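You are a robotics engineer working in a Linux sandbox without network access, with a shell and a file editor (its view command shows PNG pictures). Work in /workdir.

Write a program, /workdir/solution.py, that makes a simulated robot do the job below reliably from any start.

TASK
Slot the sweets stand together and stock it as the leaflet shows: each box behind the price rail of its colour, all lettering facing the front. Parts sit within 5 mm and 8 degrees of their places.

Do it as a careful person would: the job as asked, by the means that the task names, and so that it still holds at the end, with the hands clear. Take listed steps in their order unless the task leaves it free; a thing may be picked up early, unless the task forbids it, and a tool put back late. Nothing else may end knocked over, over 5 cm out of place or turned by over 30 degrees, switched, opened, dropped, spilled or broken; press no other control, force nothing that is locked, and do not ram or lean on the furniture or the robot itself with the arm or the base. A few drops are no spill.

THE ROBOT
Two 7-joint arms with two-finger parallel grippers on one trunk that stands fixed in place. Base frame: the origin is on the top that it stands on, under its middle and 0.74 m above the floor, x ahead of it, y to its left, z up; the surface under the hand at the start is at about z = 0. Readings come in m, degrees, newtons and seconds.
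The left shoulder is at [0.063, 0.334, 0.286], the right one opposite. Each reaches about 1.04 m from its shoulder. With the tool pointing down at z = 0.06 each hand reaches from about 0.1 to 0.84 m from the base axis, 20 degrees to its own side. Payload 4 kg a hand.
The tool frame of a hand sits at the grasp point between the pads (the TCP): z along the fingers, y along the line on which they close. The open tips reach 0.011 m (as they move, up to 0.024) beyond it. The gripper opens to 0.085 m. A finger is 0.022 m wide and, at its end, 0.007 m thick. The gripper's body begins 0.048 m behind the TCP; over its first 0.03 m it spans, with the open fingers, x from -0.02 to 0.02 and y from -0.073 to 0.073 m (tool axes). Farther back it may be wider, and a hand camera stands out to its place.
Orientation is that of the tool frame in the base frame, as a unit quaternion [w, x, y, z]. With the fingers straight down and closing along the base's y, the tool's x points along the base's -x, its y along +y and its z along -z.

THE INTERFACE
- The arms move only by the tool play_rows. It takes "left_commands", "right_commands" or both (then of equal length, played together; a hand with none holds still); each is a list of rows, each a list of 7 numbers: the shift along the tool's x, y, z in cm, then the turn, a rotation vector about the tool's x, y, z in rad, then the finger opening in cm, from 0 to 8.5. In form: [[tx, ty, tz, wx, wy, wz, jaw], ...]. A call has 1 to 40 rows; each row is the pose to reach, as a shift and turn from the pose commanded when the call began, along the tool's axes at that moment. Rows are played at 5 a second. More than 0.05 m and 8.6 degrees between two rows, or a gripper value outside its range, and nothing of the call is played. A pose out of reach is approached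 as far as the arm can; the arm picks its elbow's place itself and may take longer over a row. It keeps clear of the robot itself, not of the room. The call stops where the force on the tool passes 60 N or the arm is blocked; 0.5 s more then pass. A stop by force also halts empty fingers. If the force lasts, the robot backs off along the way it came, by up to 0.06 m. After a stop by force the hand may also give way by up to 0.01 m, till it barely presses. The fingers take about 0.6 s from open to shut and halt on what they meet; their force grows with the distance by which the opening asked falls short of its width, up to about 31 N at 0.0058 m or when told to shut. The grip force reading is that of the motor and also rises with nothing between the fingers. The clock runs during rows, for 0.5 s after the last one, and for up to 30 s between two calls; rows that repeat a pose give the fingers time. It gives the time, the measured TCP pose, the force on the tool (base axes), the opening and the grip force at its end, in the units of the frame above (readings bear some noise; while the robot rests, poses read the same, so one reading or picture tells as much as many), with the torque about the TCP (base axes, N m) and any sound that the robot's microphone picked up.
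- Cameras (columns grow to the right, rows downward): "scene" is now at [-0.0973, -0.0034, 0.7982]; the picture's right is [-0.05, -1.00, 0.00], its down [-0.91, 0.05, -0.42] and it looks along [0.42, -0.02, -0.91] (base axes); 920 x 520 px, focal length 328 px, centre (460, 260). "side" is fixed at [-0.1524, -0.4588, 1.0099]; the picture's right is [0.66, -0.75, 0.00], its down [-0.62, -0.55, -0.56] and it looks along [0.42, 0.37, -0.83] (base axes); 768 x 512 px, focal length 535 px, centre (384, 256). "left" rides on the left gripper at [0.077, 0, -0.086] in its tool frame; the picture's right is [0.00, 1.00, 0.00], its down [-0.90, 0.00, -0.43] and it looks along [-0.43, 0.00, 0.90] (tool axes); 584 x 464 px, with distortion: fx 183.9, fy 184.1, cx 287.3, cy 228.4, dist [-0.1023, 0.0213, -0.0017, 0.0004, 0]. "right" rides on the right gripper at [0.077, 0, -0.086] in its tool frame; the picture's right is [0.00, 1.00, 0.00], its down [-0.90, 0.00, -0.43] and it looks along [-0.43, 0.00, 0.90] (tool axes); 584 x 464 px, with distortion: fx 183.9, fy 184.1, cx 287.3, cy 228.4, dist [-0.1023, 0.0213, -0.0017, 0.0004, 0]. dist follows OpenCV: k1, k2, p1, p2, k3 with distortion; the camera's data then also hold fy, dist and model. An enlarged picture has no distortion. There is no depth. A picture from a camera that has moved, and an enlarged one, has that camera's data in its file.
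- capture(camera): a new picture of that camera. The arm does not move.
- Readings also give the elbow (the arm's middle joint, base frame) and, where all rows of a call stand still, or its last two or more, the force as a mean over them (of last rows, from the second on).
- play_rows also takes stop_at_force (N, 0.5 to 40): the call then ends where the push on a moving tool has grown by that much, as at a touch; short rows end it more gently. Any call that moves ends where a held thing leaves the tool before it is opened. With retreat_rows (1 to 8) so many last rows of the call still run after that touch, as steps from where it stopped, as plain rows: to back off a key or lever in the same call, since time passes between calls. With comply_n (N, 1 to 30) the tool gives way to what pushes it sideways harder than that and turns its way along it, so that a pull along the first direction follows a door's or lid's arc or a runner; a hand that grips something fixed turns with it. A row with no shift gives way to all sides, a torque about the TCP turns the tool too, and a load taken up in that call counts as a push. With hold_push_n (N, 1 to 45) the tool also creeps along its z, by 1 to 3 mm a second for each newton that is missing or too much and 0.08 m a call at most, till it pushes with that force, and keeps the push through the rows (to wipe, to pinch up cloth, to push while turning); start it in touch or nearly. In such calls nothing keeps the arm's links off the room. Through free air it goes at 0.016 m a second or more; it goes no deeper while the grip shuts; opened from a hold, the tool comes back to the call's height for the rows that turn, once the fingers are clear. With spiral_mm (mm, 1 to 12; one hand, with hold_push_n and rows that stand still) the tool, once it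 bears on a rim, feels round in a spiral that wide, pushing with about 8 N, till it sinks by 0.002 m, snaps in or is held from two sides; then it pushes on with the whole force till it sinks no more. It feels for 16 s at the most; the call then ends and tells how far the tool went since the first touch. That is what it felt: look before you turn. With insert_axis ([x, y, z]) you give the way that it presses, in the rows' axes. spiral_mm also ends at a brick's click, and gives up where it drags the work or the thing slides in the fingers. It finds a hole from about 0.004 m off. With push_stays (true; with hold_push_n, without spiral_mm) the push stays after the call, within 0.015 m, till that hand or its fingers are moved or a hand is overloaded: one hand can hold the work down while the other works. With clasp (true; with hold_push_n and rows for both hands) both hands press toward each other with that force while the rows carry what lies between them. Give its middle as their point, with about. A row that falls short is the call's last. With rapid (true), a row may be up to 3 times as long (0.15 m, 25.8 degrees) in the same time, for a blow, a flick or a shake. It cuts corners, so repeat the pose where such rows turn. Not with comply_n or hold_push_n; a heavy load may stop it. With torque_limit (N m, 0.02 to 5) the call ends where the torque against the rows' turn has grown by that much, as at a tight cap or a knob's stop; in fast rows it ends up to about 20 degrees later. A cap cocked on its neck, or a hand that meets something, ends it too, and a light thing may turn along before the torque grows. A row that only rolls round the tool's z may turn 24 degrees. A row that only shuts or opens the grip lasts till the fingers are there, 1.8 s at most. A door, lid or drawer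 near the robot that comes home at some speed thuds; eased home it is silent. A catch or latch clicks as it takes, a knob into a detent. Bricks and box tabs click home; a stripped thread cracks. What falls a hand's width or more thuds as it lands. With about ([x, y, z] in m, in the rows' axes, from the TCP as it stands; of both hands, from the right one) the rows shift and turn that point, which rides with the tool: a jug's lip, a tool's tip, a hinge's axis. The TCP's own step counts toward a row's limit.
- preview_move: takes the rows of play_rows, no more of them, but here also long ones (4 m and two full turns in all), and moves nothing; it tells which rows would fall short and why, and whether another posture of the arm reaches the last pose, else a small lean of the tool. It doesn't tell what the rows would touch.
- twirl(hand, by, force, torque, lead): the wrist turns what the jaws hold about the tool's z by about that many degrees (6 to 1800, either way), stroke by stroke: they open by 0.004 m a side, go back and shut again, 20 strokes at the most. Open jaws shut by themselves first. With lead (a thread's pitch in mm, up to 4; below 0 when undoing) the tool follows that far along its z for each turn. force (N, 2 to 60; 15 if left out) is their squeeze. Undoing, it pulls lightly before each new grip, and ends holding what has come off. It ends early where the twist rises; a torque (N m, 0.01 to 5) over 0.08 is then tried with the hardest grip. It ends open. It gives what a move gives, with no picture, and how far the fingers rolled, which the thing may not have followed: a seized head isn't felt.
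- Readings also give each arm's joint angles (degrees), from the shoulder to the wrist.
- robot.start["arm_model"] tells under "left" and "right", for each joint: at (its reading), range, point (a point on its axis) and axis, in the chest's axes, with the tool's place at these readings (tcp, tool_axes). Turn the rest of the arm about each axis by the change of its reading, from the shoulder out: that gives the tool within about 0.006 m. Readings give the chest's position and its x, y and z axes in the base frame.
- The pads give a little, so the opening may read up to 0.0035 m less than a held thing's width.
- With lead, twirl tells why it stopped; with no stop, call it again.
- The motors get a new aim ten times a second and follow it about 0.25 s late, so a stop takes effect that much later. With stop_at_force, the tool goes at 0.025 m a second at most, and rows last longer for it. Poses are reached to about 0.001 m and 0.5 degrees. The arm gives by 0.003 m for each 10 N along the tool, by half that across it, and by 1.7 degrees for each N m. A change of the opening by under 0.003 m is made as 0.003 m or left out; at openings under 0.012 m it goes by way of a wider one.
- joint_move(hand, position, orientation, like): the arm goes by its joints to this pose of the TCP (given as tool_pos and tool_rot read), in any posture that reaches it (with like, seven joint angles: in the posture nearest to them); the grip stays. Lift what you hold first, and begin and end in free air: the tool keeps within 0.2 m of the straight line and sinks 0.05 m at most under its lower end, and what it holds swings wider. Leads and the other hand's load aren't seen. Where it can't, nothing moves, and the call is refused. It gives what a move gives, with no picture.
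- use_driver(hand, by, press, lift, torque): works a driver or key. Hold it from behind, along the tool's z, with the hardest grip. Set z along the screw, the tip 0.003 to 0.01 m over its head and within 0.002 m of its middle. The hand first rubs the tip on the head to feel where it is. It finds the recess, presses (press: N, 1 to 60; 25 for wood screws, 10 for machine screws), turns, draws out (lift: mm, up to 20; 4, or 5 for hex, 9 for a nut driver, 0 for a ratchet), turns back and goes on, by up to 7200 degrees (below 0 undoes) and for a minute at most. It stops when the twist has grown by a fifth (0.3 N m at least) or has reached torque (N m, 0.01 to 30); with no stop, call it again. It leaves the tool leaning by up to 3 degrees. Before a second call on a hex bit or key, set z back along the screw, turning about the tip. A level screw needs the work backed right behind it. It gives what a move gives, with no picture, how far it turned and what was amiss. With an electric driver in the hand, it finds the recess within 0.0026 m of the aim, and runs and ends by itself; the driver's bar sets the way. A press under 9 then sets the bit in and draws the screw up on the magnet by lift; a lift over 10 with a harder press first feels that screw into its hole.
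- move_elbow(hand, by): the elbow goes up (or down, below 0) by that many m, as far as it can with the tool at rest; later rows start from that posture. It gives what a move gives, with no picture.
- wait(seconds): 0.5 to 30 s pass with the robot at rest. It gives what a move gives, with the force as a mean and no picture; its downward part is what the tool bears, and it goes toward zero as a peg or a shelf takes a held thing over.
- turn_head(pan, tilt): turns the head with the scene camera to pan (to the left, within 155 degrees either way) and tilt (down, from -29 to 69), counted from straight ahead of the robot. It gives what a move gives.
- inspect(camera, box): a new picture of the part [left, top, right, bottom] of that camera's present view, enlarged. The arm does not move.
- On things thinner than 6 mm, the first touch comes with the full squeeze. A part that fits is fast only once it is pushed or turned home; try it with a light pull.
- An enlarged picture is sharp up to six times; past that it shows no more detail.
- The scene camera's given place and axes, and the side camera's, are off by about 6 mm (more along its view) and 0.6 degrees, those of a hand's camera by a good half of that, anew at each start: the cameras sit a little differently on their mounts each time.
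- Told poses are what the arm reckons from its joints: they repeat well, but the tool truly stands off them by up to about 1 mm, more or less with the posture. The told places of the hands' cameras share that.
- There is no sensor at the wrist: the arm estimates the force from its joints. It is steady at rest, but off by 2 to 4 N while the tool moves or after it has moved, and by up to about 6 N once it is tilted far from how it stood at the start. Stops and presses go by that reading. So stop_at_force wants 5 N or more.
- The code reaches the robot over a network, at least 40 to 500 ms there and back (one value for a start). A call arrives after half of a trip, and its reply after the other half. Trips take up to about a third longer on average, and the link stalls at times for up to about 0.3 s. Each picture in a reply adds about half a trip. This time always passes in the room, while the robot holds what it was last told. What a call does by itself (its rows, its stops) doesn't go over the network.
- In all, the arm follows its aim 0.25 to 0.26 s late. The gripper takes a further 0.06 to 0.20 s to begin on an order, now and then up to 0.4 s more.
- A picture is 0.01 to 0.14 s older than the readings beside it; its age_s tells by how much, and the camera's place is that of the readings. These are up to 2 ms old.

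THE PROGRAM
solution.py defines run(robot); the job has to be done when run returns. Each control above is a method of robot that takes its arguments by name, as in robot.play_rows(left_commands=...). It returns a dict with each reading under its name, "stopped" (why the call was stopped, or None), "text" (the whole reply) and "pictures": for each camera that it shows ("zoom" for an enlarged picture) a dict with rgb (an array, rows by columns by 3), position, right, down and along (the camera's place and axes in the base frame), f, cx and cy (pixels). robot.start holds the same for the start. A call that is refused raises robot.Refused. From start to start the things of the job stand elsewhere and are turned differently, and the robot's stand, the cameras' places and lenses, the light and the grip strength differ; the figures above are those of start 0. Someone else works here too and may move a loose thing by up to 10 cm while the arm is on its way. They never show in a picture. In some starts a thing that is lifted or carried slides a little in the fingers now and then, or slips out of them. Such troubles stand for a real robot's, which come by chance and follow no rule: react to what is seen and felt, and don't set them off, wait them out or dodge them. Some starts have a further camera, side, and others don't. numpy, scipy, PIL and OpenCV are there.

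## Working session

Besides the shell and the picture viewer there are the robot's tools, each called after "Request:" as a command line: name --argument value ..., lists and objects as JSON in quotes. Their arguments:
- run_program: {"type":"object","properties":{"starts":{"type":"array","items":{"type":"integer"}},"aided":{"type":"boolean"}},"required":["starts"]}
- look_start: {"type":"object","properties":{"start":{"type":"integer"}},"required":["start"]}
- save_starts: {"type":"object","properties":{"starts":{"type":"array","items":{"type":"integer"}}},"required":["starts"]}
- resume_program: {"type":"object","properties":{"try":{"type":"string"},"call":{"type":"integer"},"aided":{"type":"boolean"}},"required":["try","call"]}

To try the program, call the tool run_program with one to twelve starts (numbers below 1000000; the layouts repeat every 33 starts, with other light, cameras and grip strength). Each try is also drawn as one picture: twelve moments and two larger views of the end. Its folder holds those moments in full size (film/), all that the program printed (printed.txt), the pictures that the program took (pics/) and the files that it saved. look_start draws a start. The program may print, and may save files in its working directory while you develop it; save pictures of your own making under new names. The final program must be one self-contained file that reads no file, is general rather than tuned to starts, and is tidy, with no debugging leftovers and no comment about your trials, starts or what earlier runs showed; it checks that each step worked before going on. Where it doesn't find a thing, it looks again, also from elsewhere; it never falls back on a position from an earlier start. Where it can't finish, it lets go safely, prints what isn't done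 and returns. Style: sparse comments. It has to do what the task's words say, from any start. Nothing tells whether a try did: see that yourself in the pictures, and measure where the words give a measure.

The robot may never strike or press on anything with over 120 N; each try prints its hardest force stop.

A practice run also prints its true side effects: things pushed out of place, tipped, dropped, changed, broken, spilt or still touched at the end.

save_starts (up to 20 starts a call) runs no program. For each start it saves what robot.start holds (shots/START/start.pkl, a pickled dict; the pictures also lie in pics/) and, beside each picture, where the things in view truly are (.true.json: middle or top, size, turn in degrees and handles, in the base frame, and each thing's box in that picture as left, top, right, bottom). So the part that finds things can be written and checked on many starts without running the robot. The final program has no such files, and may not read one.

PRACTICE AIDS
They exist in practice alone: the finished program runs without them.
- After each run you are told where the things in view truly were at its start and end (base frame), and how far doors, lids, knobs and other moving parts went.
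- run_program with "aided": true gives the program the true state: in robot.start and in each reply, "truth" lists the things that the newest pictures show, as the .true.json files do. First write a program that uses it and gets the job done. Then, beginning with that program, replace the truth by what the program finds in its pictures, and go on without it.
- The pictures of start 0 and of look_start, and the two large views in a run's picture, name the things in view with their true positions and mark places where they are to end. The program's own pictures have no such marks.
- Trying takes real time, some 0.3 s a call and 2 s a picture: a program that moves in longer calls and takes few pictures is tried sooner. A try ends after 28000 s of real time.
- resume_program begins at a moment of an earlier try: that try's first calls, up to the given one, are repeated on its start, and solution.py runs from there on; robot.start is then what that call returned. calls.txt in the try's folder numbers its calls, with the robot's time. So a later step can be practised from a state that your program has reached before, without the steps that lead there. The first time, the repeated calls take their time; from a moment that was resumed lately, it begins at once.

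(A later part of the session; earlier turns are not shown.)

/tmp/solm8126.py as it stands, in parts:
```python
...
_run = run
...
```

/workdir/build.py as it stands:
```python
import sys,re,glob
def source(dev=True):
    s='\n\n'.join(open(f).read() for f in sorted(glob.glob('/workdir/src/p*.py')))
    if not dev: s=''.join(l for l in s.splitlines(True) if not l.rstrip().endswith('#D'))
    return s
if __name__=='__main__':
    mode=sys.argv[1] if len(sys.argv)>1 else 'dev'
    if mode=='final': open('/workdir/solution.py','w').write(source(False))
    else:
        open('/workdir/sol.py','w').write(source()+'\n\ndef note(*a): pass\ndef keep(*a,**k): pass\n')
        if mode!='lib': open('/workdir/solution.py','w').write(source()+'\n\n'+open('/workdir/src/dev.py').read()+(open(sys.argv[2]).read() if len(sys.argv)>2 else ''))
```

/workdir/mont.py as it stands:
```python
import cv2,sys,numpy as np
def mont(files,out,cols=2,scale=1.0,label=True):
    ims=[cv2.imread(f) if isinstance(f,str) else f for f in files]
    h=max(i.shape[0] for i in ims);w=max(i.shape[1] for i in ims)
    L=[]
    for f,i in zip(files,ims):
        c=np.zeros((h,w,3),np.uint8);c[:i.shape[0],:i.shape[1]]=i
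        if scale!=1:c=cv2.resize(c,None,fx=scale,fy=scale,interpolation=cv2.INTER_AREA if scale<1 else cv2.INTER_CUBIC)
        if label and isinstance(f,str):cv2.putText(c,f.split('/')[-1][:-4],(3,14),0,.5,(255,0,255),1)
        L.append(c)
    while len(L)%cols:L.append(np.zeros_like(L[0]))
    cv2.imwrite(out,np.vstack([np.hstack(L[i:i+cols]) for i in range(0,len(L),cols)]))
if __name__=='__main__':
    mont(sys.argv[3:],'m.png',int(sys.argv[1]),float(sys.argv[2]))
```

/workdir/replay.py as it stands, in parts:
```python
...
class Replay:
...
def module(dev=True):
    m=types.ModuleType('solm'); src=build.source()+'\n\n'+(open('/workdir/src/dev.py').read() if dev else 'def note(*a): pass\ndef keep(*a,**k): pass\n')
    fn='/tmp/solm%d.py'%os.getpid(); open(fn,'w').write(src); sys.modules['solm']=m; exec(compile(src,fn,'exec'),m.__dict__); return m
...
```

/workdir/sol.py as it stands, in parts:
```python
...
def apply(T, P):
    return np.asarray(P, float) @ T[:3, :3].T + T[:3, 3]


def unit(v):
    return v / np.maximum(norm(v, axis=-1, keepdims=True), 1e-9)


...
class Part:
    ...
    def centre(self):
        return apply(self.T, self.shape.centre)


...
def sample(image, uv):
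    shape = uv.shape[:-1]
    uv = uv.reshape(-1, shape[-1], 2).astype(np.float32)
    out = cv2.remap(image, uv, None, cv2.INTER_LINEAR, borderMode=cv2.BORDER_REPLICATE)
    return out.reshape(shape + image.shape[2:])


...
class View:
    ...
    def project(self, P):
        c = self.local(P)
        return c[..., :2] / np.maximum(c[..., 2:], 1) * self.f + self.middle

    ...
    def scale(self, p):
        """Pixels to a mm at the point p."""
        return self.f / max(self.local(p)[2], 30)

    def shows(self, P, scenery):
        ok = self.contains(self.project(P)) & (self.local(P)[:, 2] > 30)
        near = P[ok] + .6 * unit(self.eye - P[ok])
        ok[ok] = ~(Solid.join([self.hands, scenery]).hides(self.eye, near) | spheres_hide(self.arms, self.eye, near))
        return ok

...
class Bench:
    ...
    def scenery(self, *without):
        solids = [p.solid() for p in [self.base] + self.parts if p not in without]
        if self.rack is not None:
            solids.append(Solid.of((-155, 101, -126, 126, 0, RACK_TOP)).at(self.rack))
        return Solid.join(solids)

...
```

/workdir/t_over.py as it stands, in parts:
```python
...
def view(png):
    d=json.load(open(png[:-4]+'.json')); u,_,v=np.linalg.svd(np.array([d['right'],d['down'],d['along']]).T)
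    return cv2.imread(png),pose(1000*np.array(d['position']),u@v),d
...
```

View /workdir/m.png

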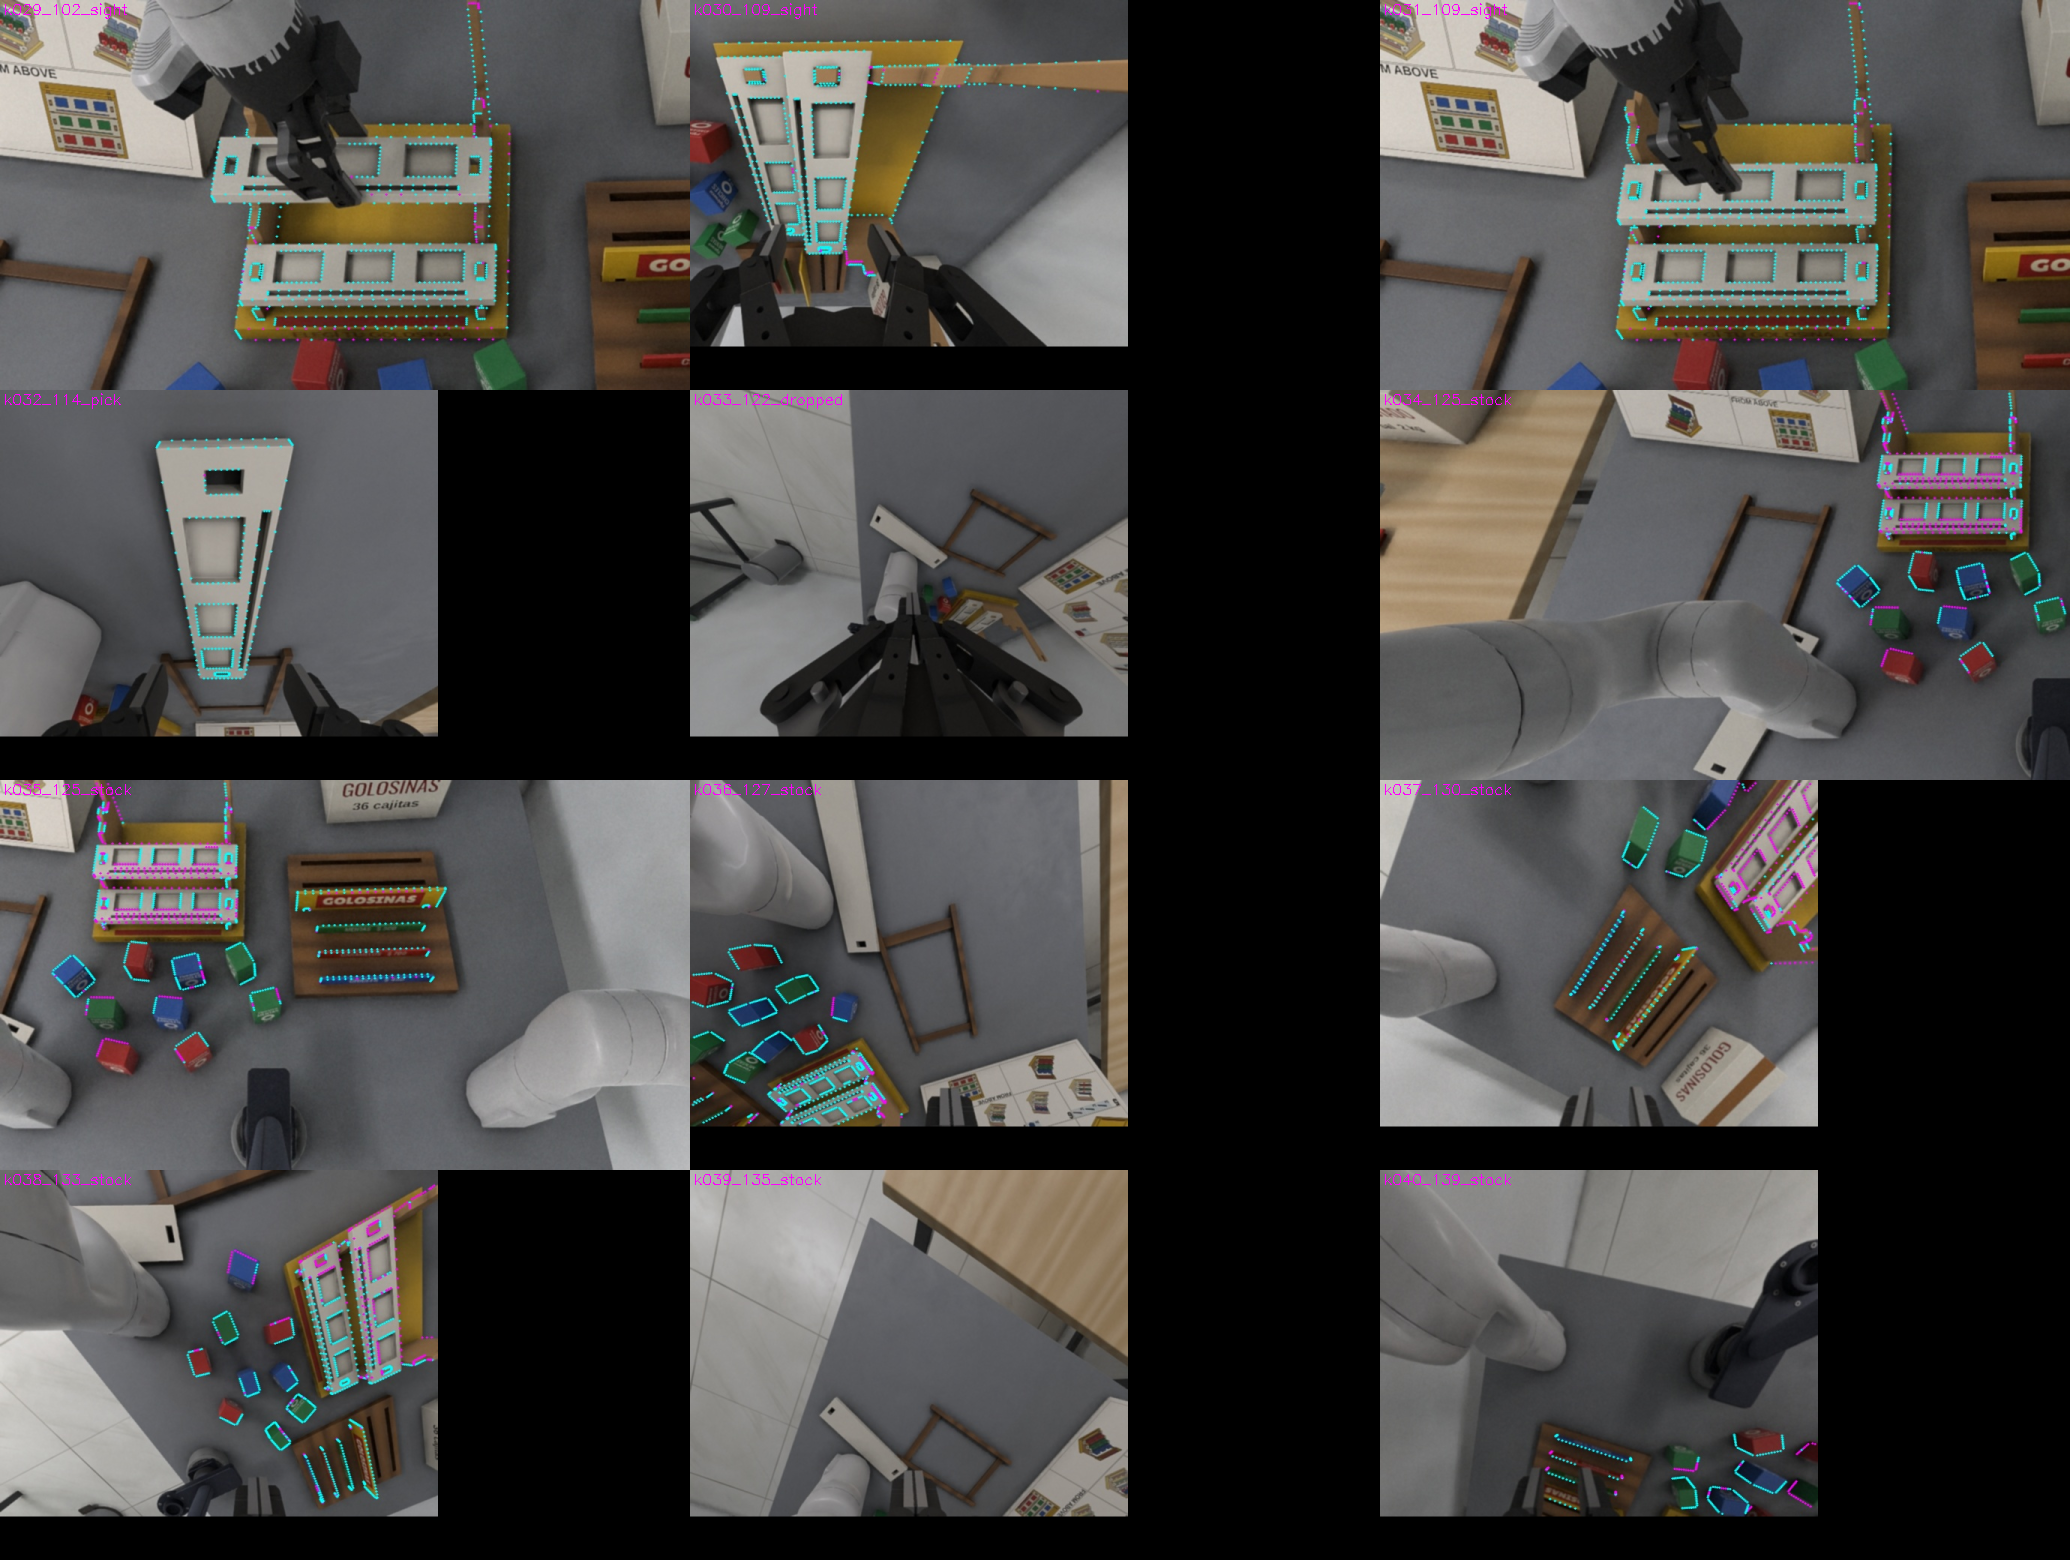

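```bash
cd /workdir && cp -r src old/src011 && grep -h gripped runs/011_*/log.txt | awk '{print $5}' | sort -n | uniq -c | tr '\n' ' '; ls runs/011_start44/k*.jpg | tail -n 32 | tr '\n' ' '; python3 mont.py 3 1 $(ls runs/011_start44/k*_sight.jpg | sed -n '30,32p;40,45p')
```

```text
      3 3.8       9 3.9      12 4.0       9 4.1       4 4.7       5 4.8       1 4.9       2 5.2       4 7.9      12 8.0       6 8.1       2 8.2       2 29.5       1 29.7      17 39.5      54 39.6      10 39.7       9 39.8       1 40.0      16 55.9      12 56.0       6 56.1       3 56.2 runs/011_start44/k054_204_sight.jpg runs/011_start44/k055_204_sight.jpg runs/011_start44/k056_211_sight.jpg runs/011_start44/k057_211_sight.jpg runs/011_start44/k058_215_pick.jpg runs/011_start44/k059_224_sight.jpg runs/011_start44/k060_230_sight.jpg runs/011_start44/k061_234_pick.jpg runs/011_start44/k062_242_sight.jpg runs/011_start44/k063_248_sight.jpg runs/011_start44/k064_253_pick.jpg runs/011_start44/k065_267_pick.jpg runs/011_start44/k066_276_sight.jpg runs/011_start44/k067_282_sight.jpg runs/011_start44/k068_286_pick.jpg runs/011_start44/k069_294_sight.jpg runs/011_start44/k070_300_sight.jpg runs/011_start44/k071_306_pick.jpg runs/011_start44/k072_314_sight.jpg runs/011_start44/k073_320_sight.jpg runs/011_start44/k074_324_pick.jpg runs/011_start44/k075_332_sight.jpg runs/011_start44/k076_338_sight.jpg runs/011_start44/k077_342_pick.jpg runs/011_start44/k078_350_sight.jpg runs/011_start44/k079_356_sight.jpg runs/011_start44/k080_361_pick.jpg runs/011_start44/k081_369_sight.jpg runs/011_start44/k082_375_sight.jpg runs/011_start44/k083_378_pick.jpg runs/011_start44/k084_386_sight.jpg runs/011_start44/k085_392_sight.jpg 
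```

View /workdir/m.png

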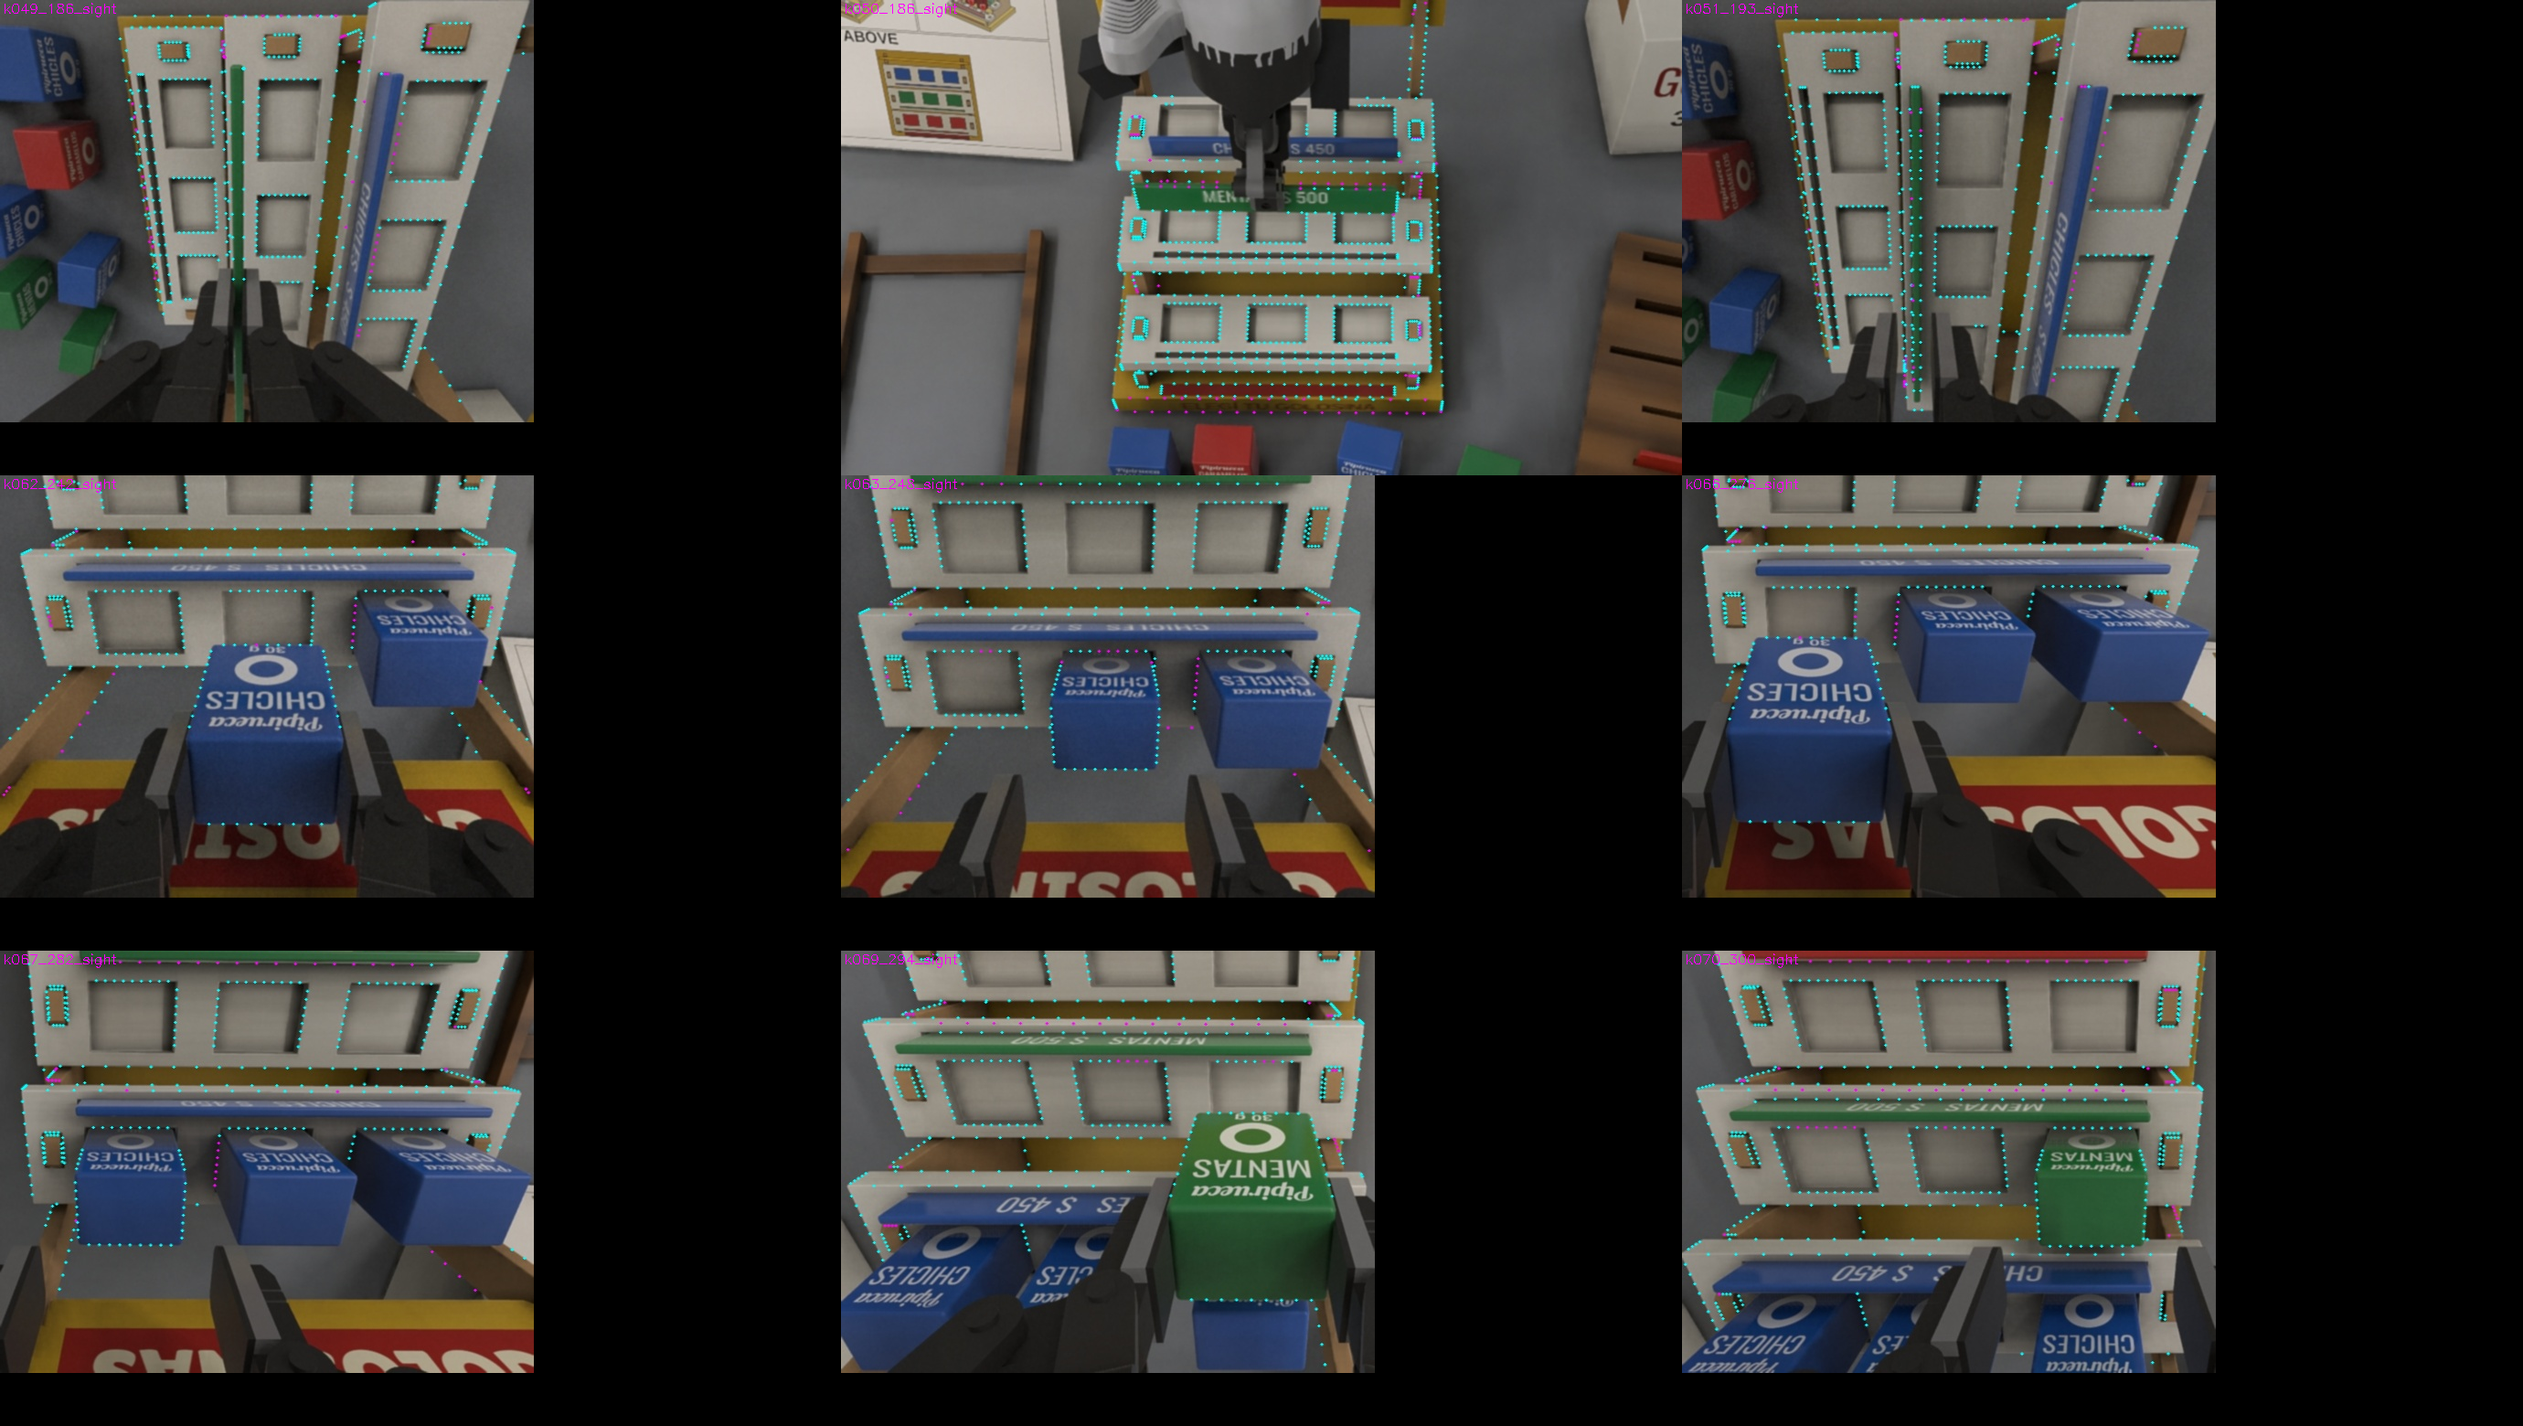

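```bash
cd /workdir && cat > t_ink.py <<'E'
import replay,sys,os,numpy as np,cv2
R=replay.Replay(sys.argv[1]); os.makedirs('/workdir/out/ink',exist_ok=True); os.chdir('/workdir/out/ink'); m=replay.module()
best={}
def keep(tag,view,parts,info=None,job=None):
    if not job: return
    for p in job.parts:
        if p.kind not in('rail','box','header'): continue
        if tag=='stock' and p.kind!='header' and p.kind!='rail': continue
        if tag=='sight' and not (p.seat or p in parts): continue
        sx,sy,sz=p.shape.size
        for s in(-1,1):
            z,y=np.meshgrid(np.arange(sz+3,-3,-.25),s*np.arange(-sy/2-3,sy/2+3,.25),indexing='ij')
            P=m.apply(p.T,np.dstack([np.full(z.shape,s*sx/2),y,z]))
            c=p.centre(); f=s*p.T[:3,0]@m.unit(view.eye-c)
            if f<.1: continue
            Q=P[14:-14:12,14:-14:12].reshape(-1,3); vis=view.shows(Q,job.scenery(p)).mean()
            q=f*vis**2*min(view.scale(c),2 if view.size[0]<600 else 1)
            k=(p.kind,p.colour,s)
            if q>best.get(k,(0,))[0]: best[k]=(q,np.clip(m.sample(view.rgb,view.project(P))[...,::-1]*120,0,255).astype(np.uint8))
m.keep=keep
try: m._run(R)
except replay.Diverged as e: print(e)
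H=np.zeros((1100,2000,3),np.uint8); y=0; x=0
for k,(q,im) in sorted(best.items()):
    print(k,round(q,2),im.shape)
    if x+im.shape[1]>2000: x=0; y+=275
    H[y:y+im.shape[0],x:x+im.shape[1]]=im; x+=im.shape[1]+5
cv2.imwrite('/workdir/m.png',H[:y+275])
E
OMP_NUM_THREADS=1 python3 t_ink.py runs/011_start44
```

```text
('box', 'blue', -1) 0.01 (248, 184, 3)
('box', 'blue', 1) 1.14 (248, 184, 3)
('box', 'green', -1) 1.14 (248, 184, 3)
('box', 'green', 1) 0.52 (248, 184, 3)
('box', 'red', -1) 0.68 (248, 184, 3)
('box', 'red', 1) 1.12 (248, 184, 3)
('header', 'yellow', -1) 0.28 (272, 944, 3)
('header', 'yellow', 1) 0.31 (272, 944, 3)
('rail', 'blue', -1) 0.39 (128, 704, 3)
('rail', 'blue', 1) 0.5 (128, 704, 3)
('rail', 'green', -1) 0.37 (128, 704, 3)
('rail', 'green', 1) 0.4 (128, 704, 3)
('rail', 'red', -1) 0.3 (128, 704, 3)Traceback (most recent call last):
  File "/workdir/t_ink.py", line 27, in <module>
    H[y:y+im.shape[0],x:x+im.shape[1]]=im; x+=im.shape[1]+5
    ~^^^^^^^^^^^^^^^^^^^^^^^^^^^^^^^^^
ValueError: could not broadcast input array from shape (128,704,3) into shape (0,704,3)
```

View /workdir/m.png

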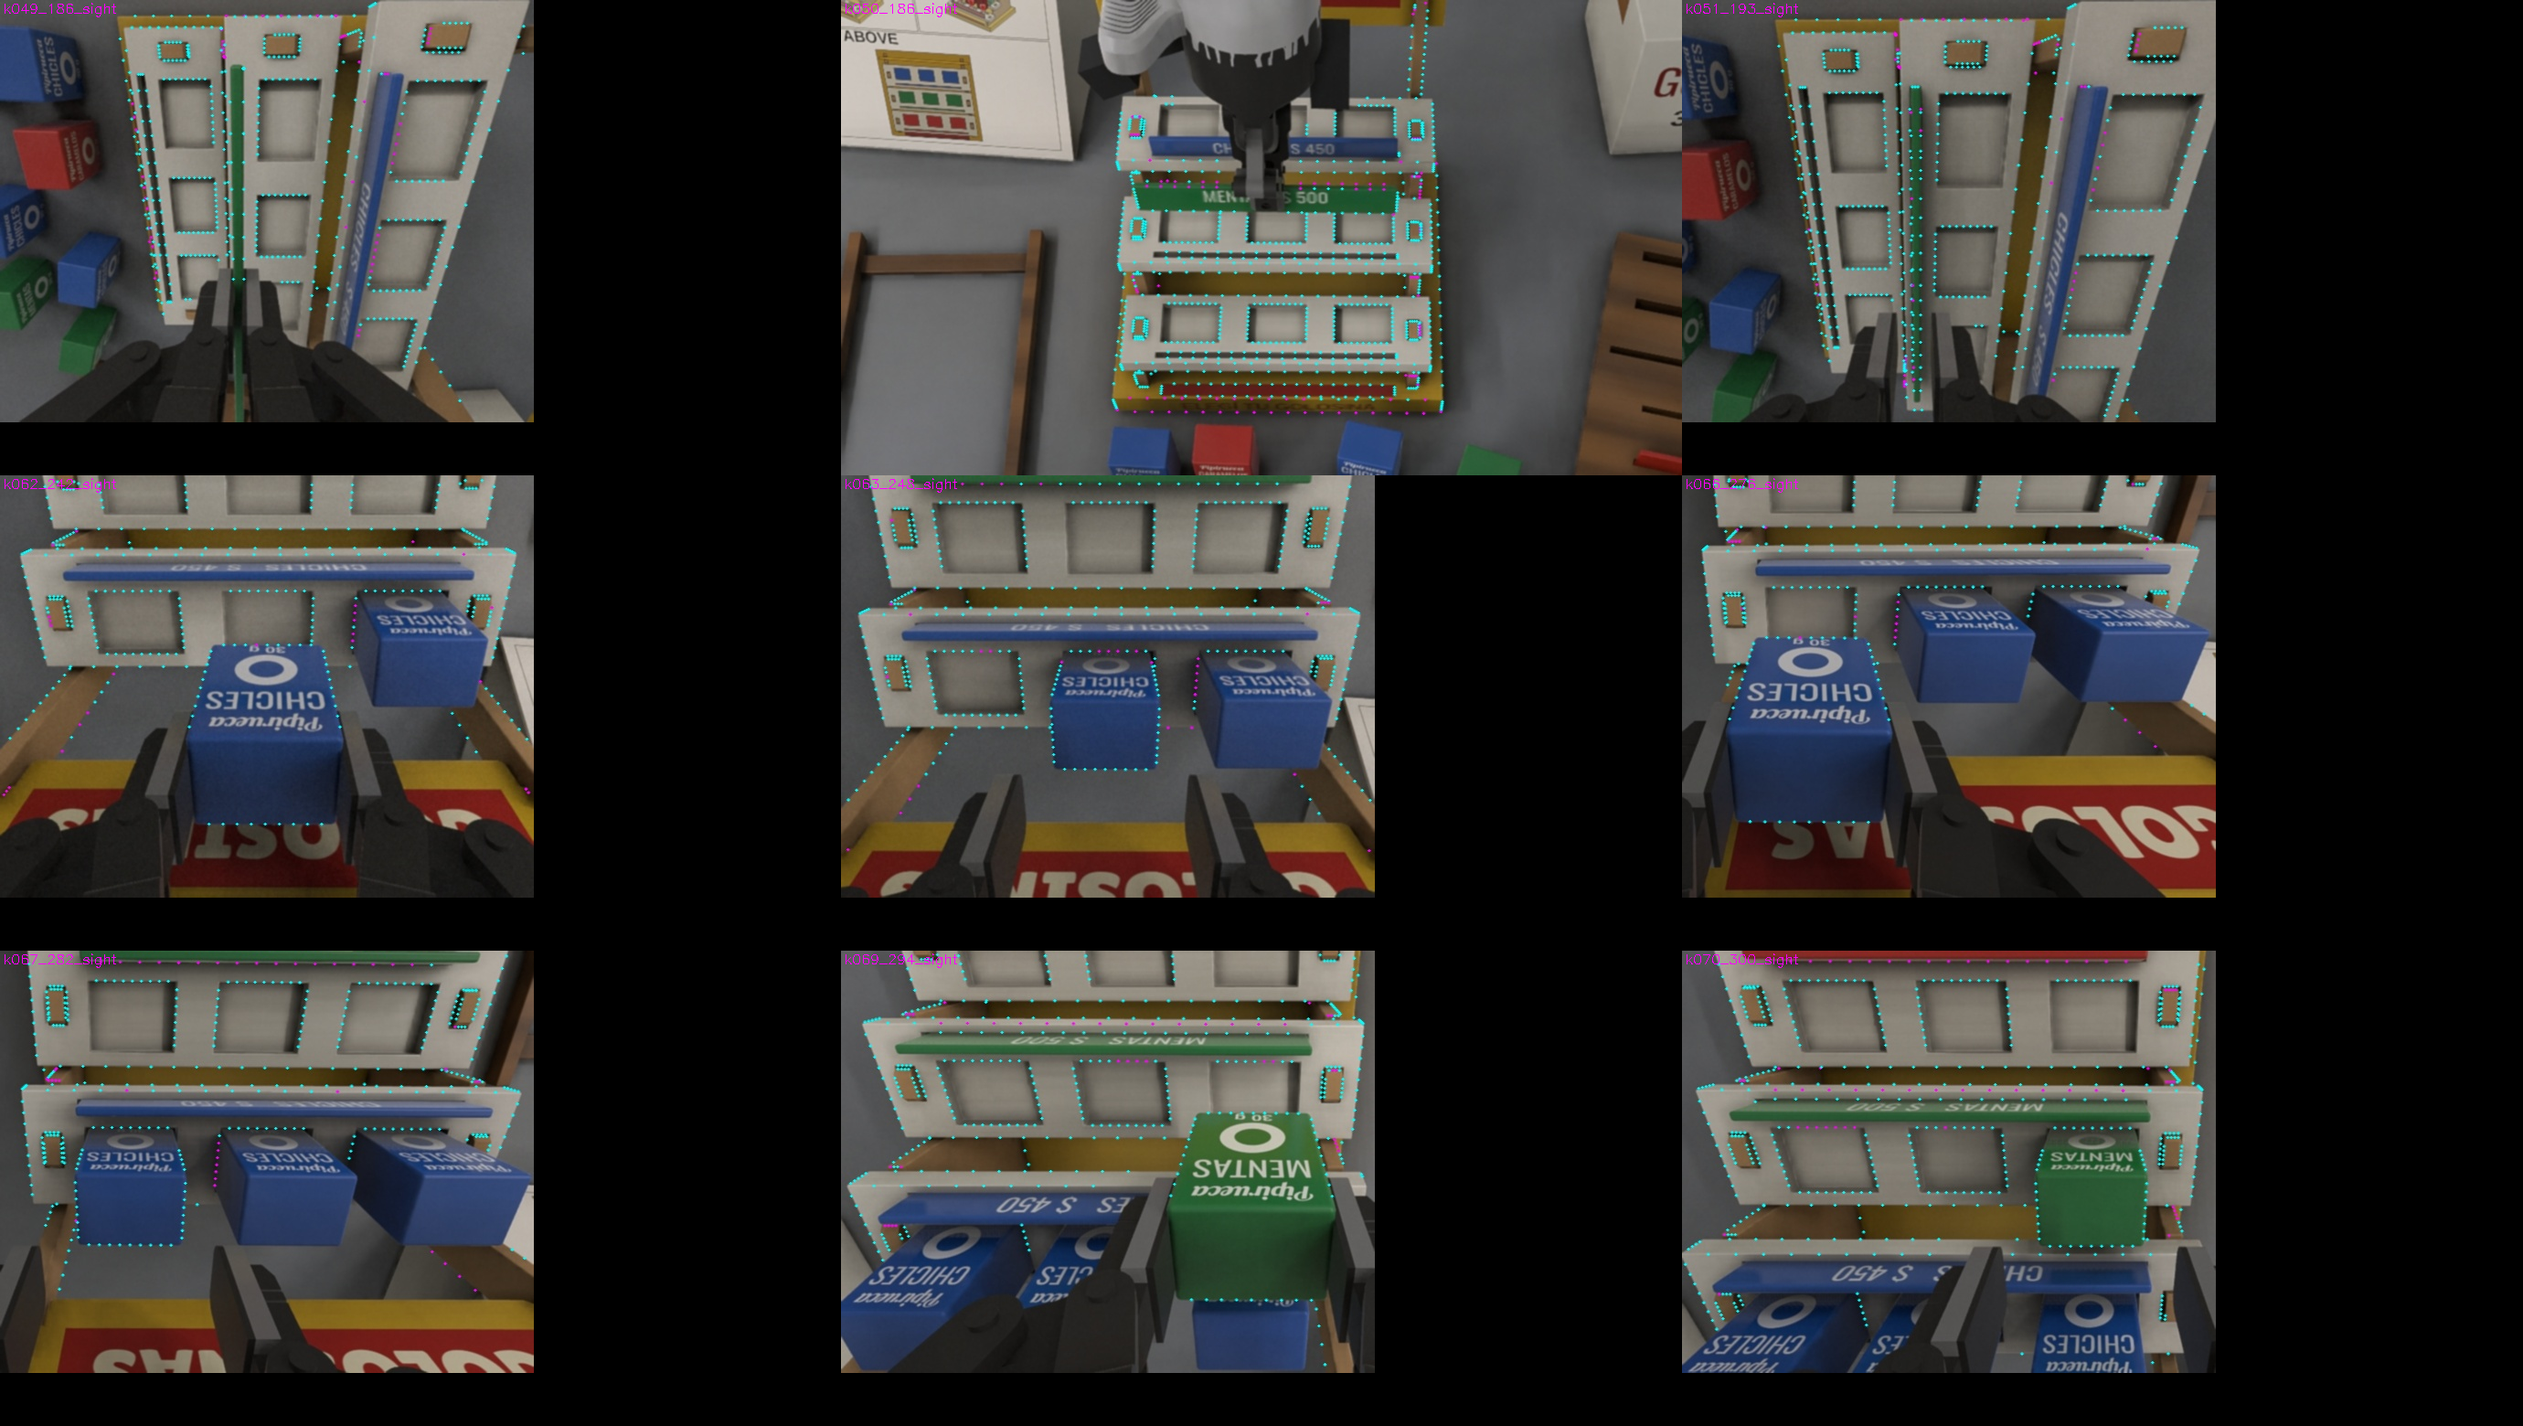

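```bash
cd /workdir && sed -i 's/np.zeros((1100,2000,3)/np.zeros((2100,1450,3)/; s/>2000: x=0; y+=275/>1450: x=0; y+=hh+5/; s/x+=im.shape\[1\]+5/x+=im.shape[1]+5; hh=im.shape[0]/; s/H\[:y+275\]/H[:y+hh]/' t_ink.py && OMP_NUM_THREADS=1 python3 t_ink.py runs/011_start44 | tr '\n' ' '
```

```text
('box', 'blue', -1) 0.01 (248, 184, 3) ('box', 'blue', 1) 1.14 (248, 184, 3) ('box', 'green', -1) 1.14 (248, 184, 3) ('box', 'green', 1) 0.52 (248, 184, 3) ('box', 'red', -1) 0.68 (248, 184, 3) ('box', 'red', 1) 1.12 (248, 184, 3) ('header', 'yellow', -1) 0.28 (272, 944, 3) ('header', 'yellow', 1) 0.31 (272, 944, 3) ('rail', 'blue', -1) 0.39 (128, 704, 3) ('rail', 'blue', 1) 0.5 (128, 704, 3) ('rail', 'green', -1) 0.37 (128, 704, 3) ('rail', 'green', 1) 0.4 (128, 704, 3) ('rail', 'red', -1) 0.3 (128, 704, 3) ('rail', 'red', 1) 0.47 (128, 704, 3) 
```

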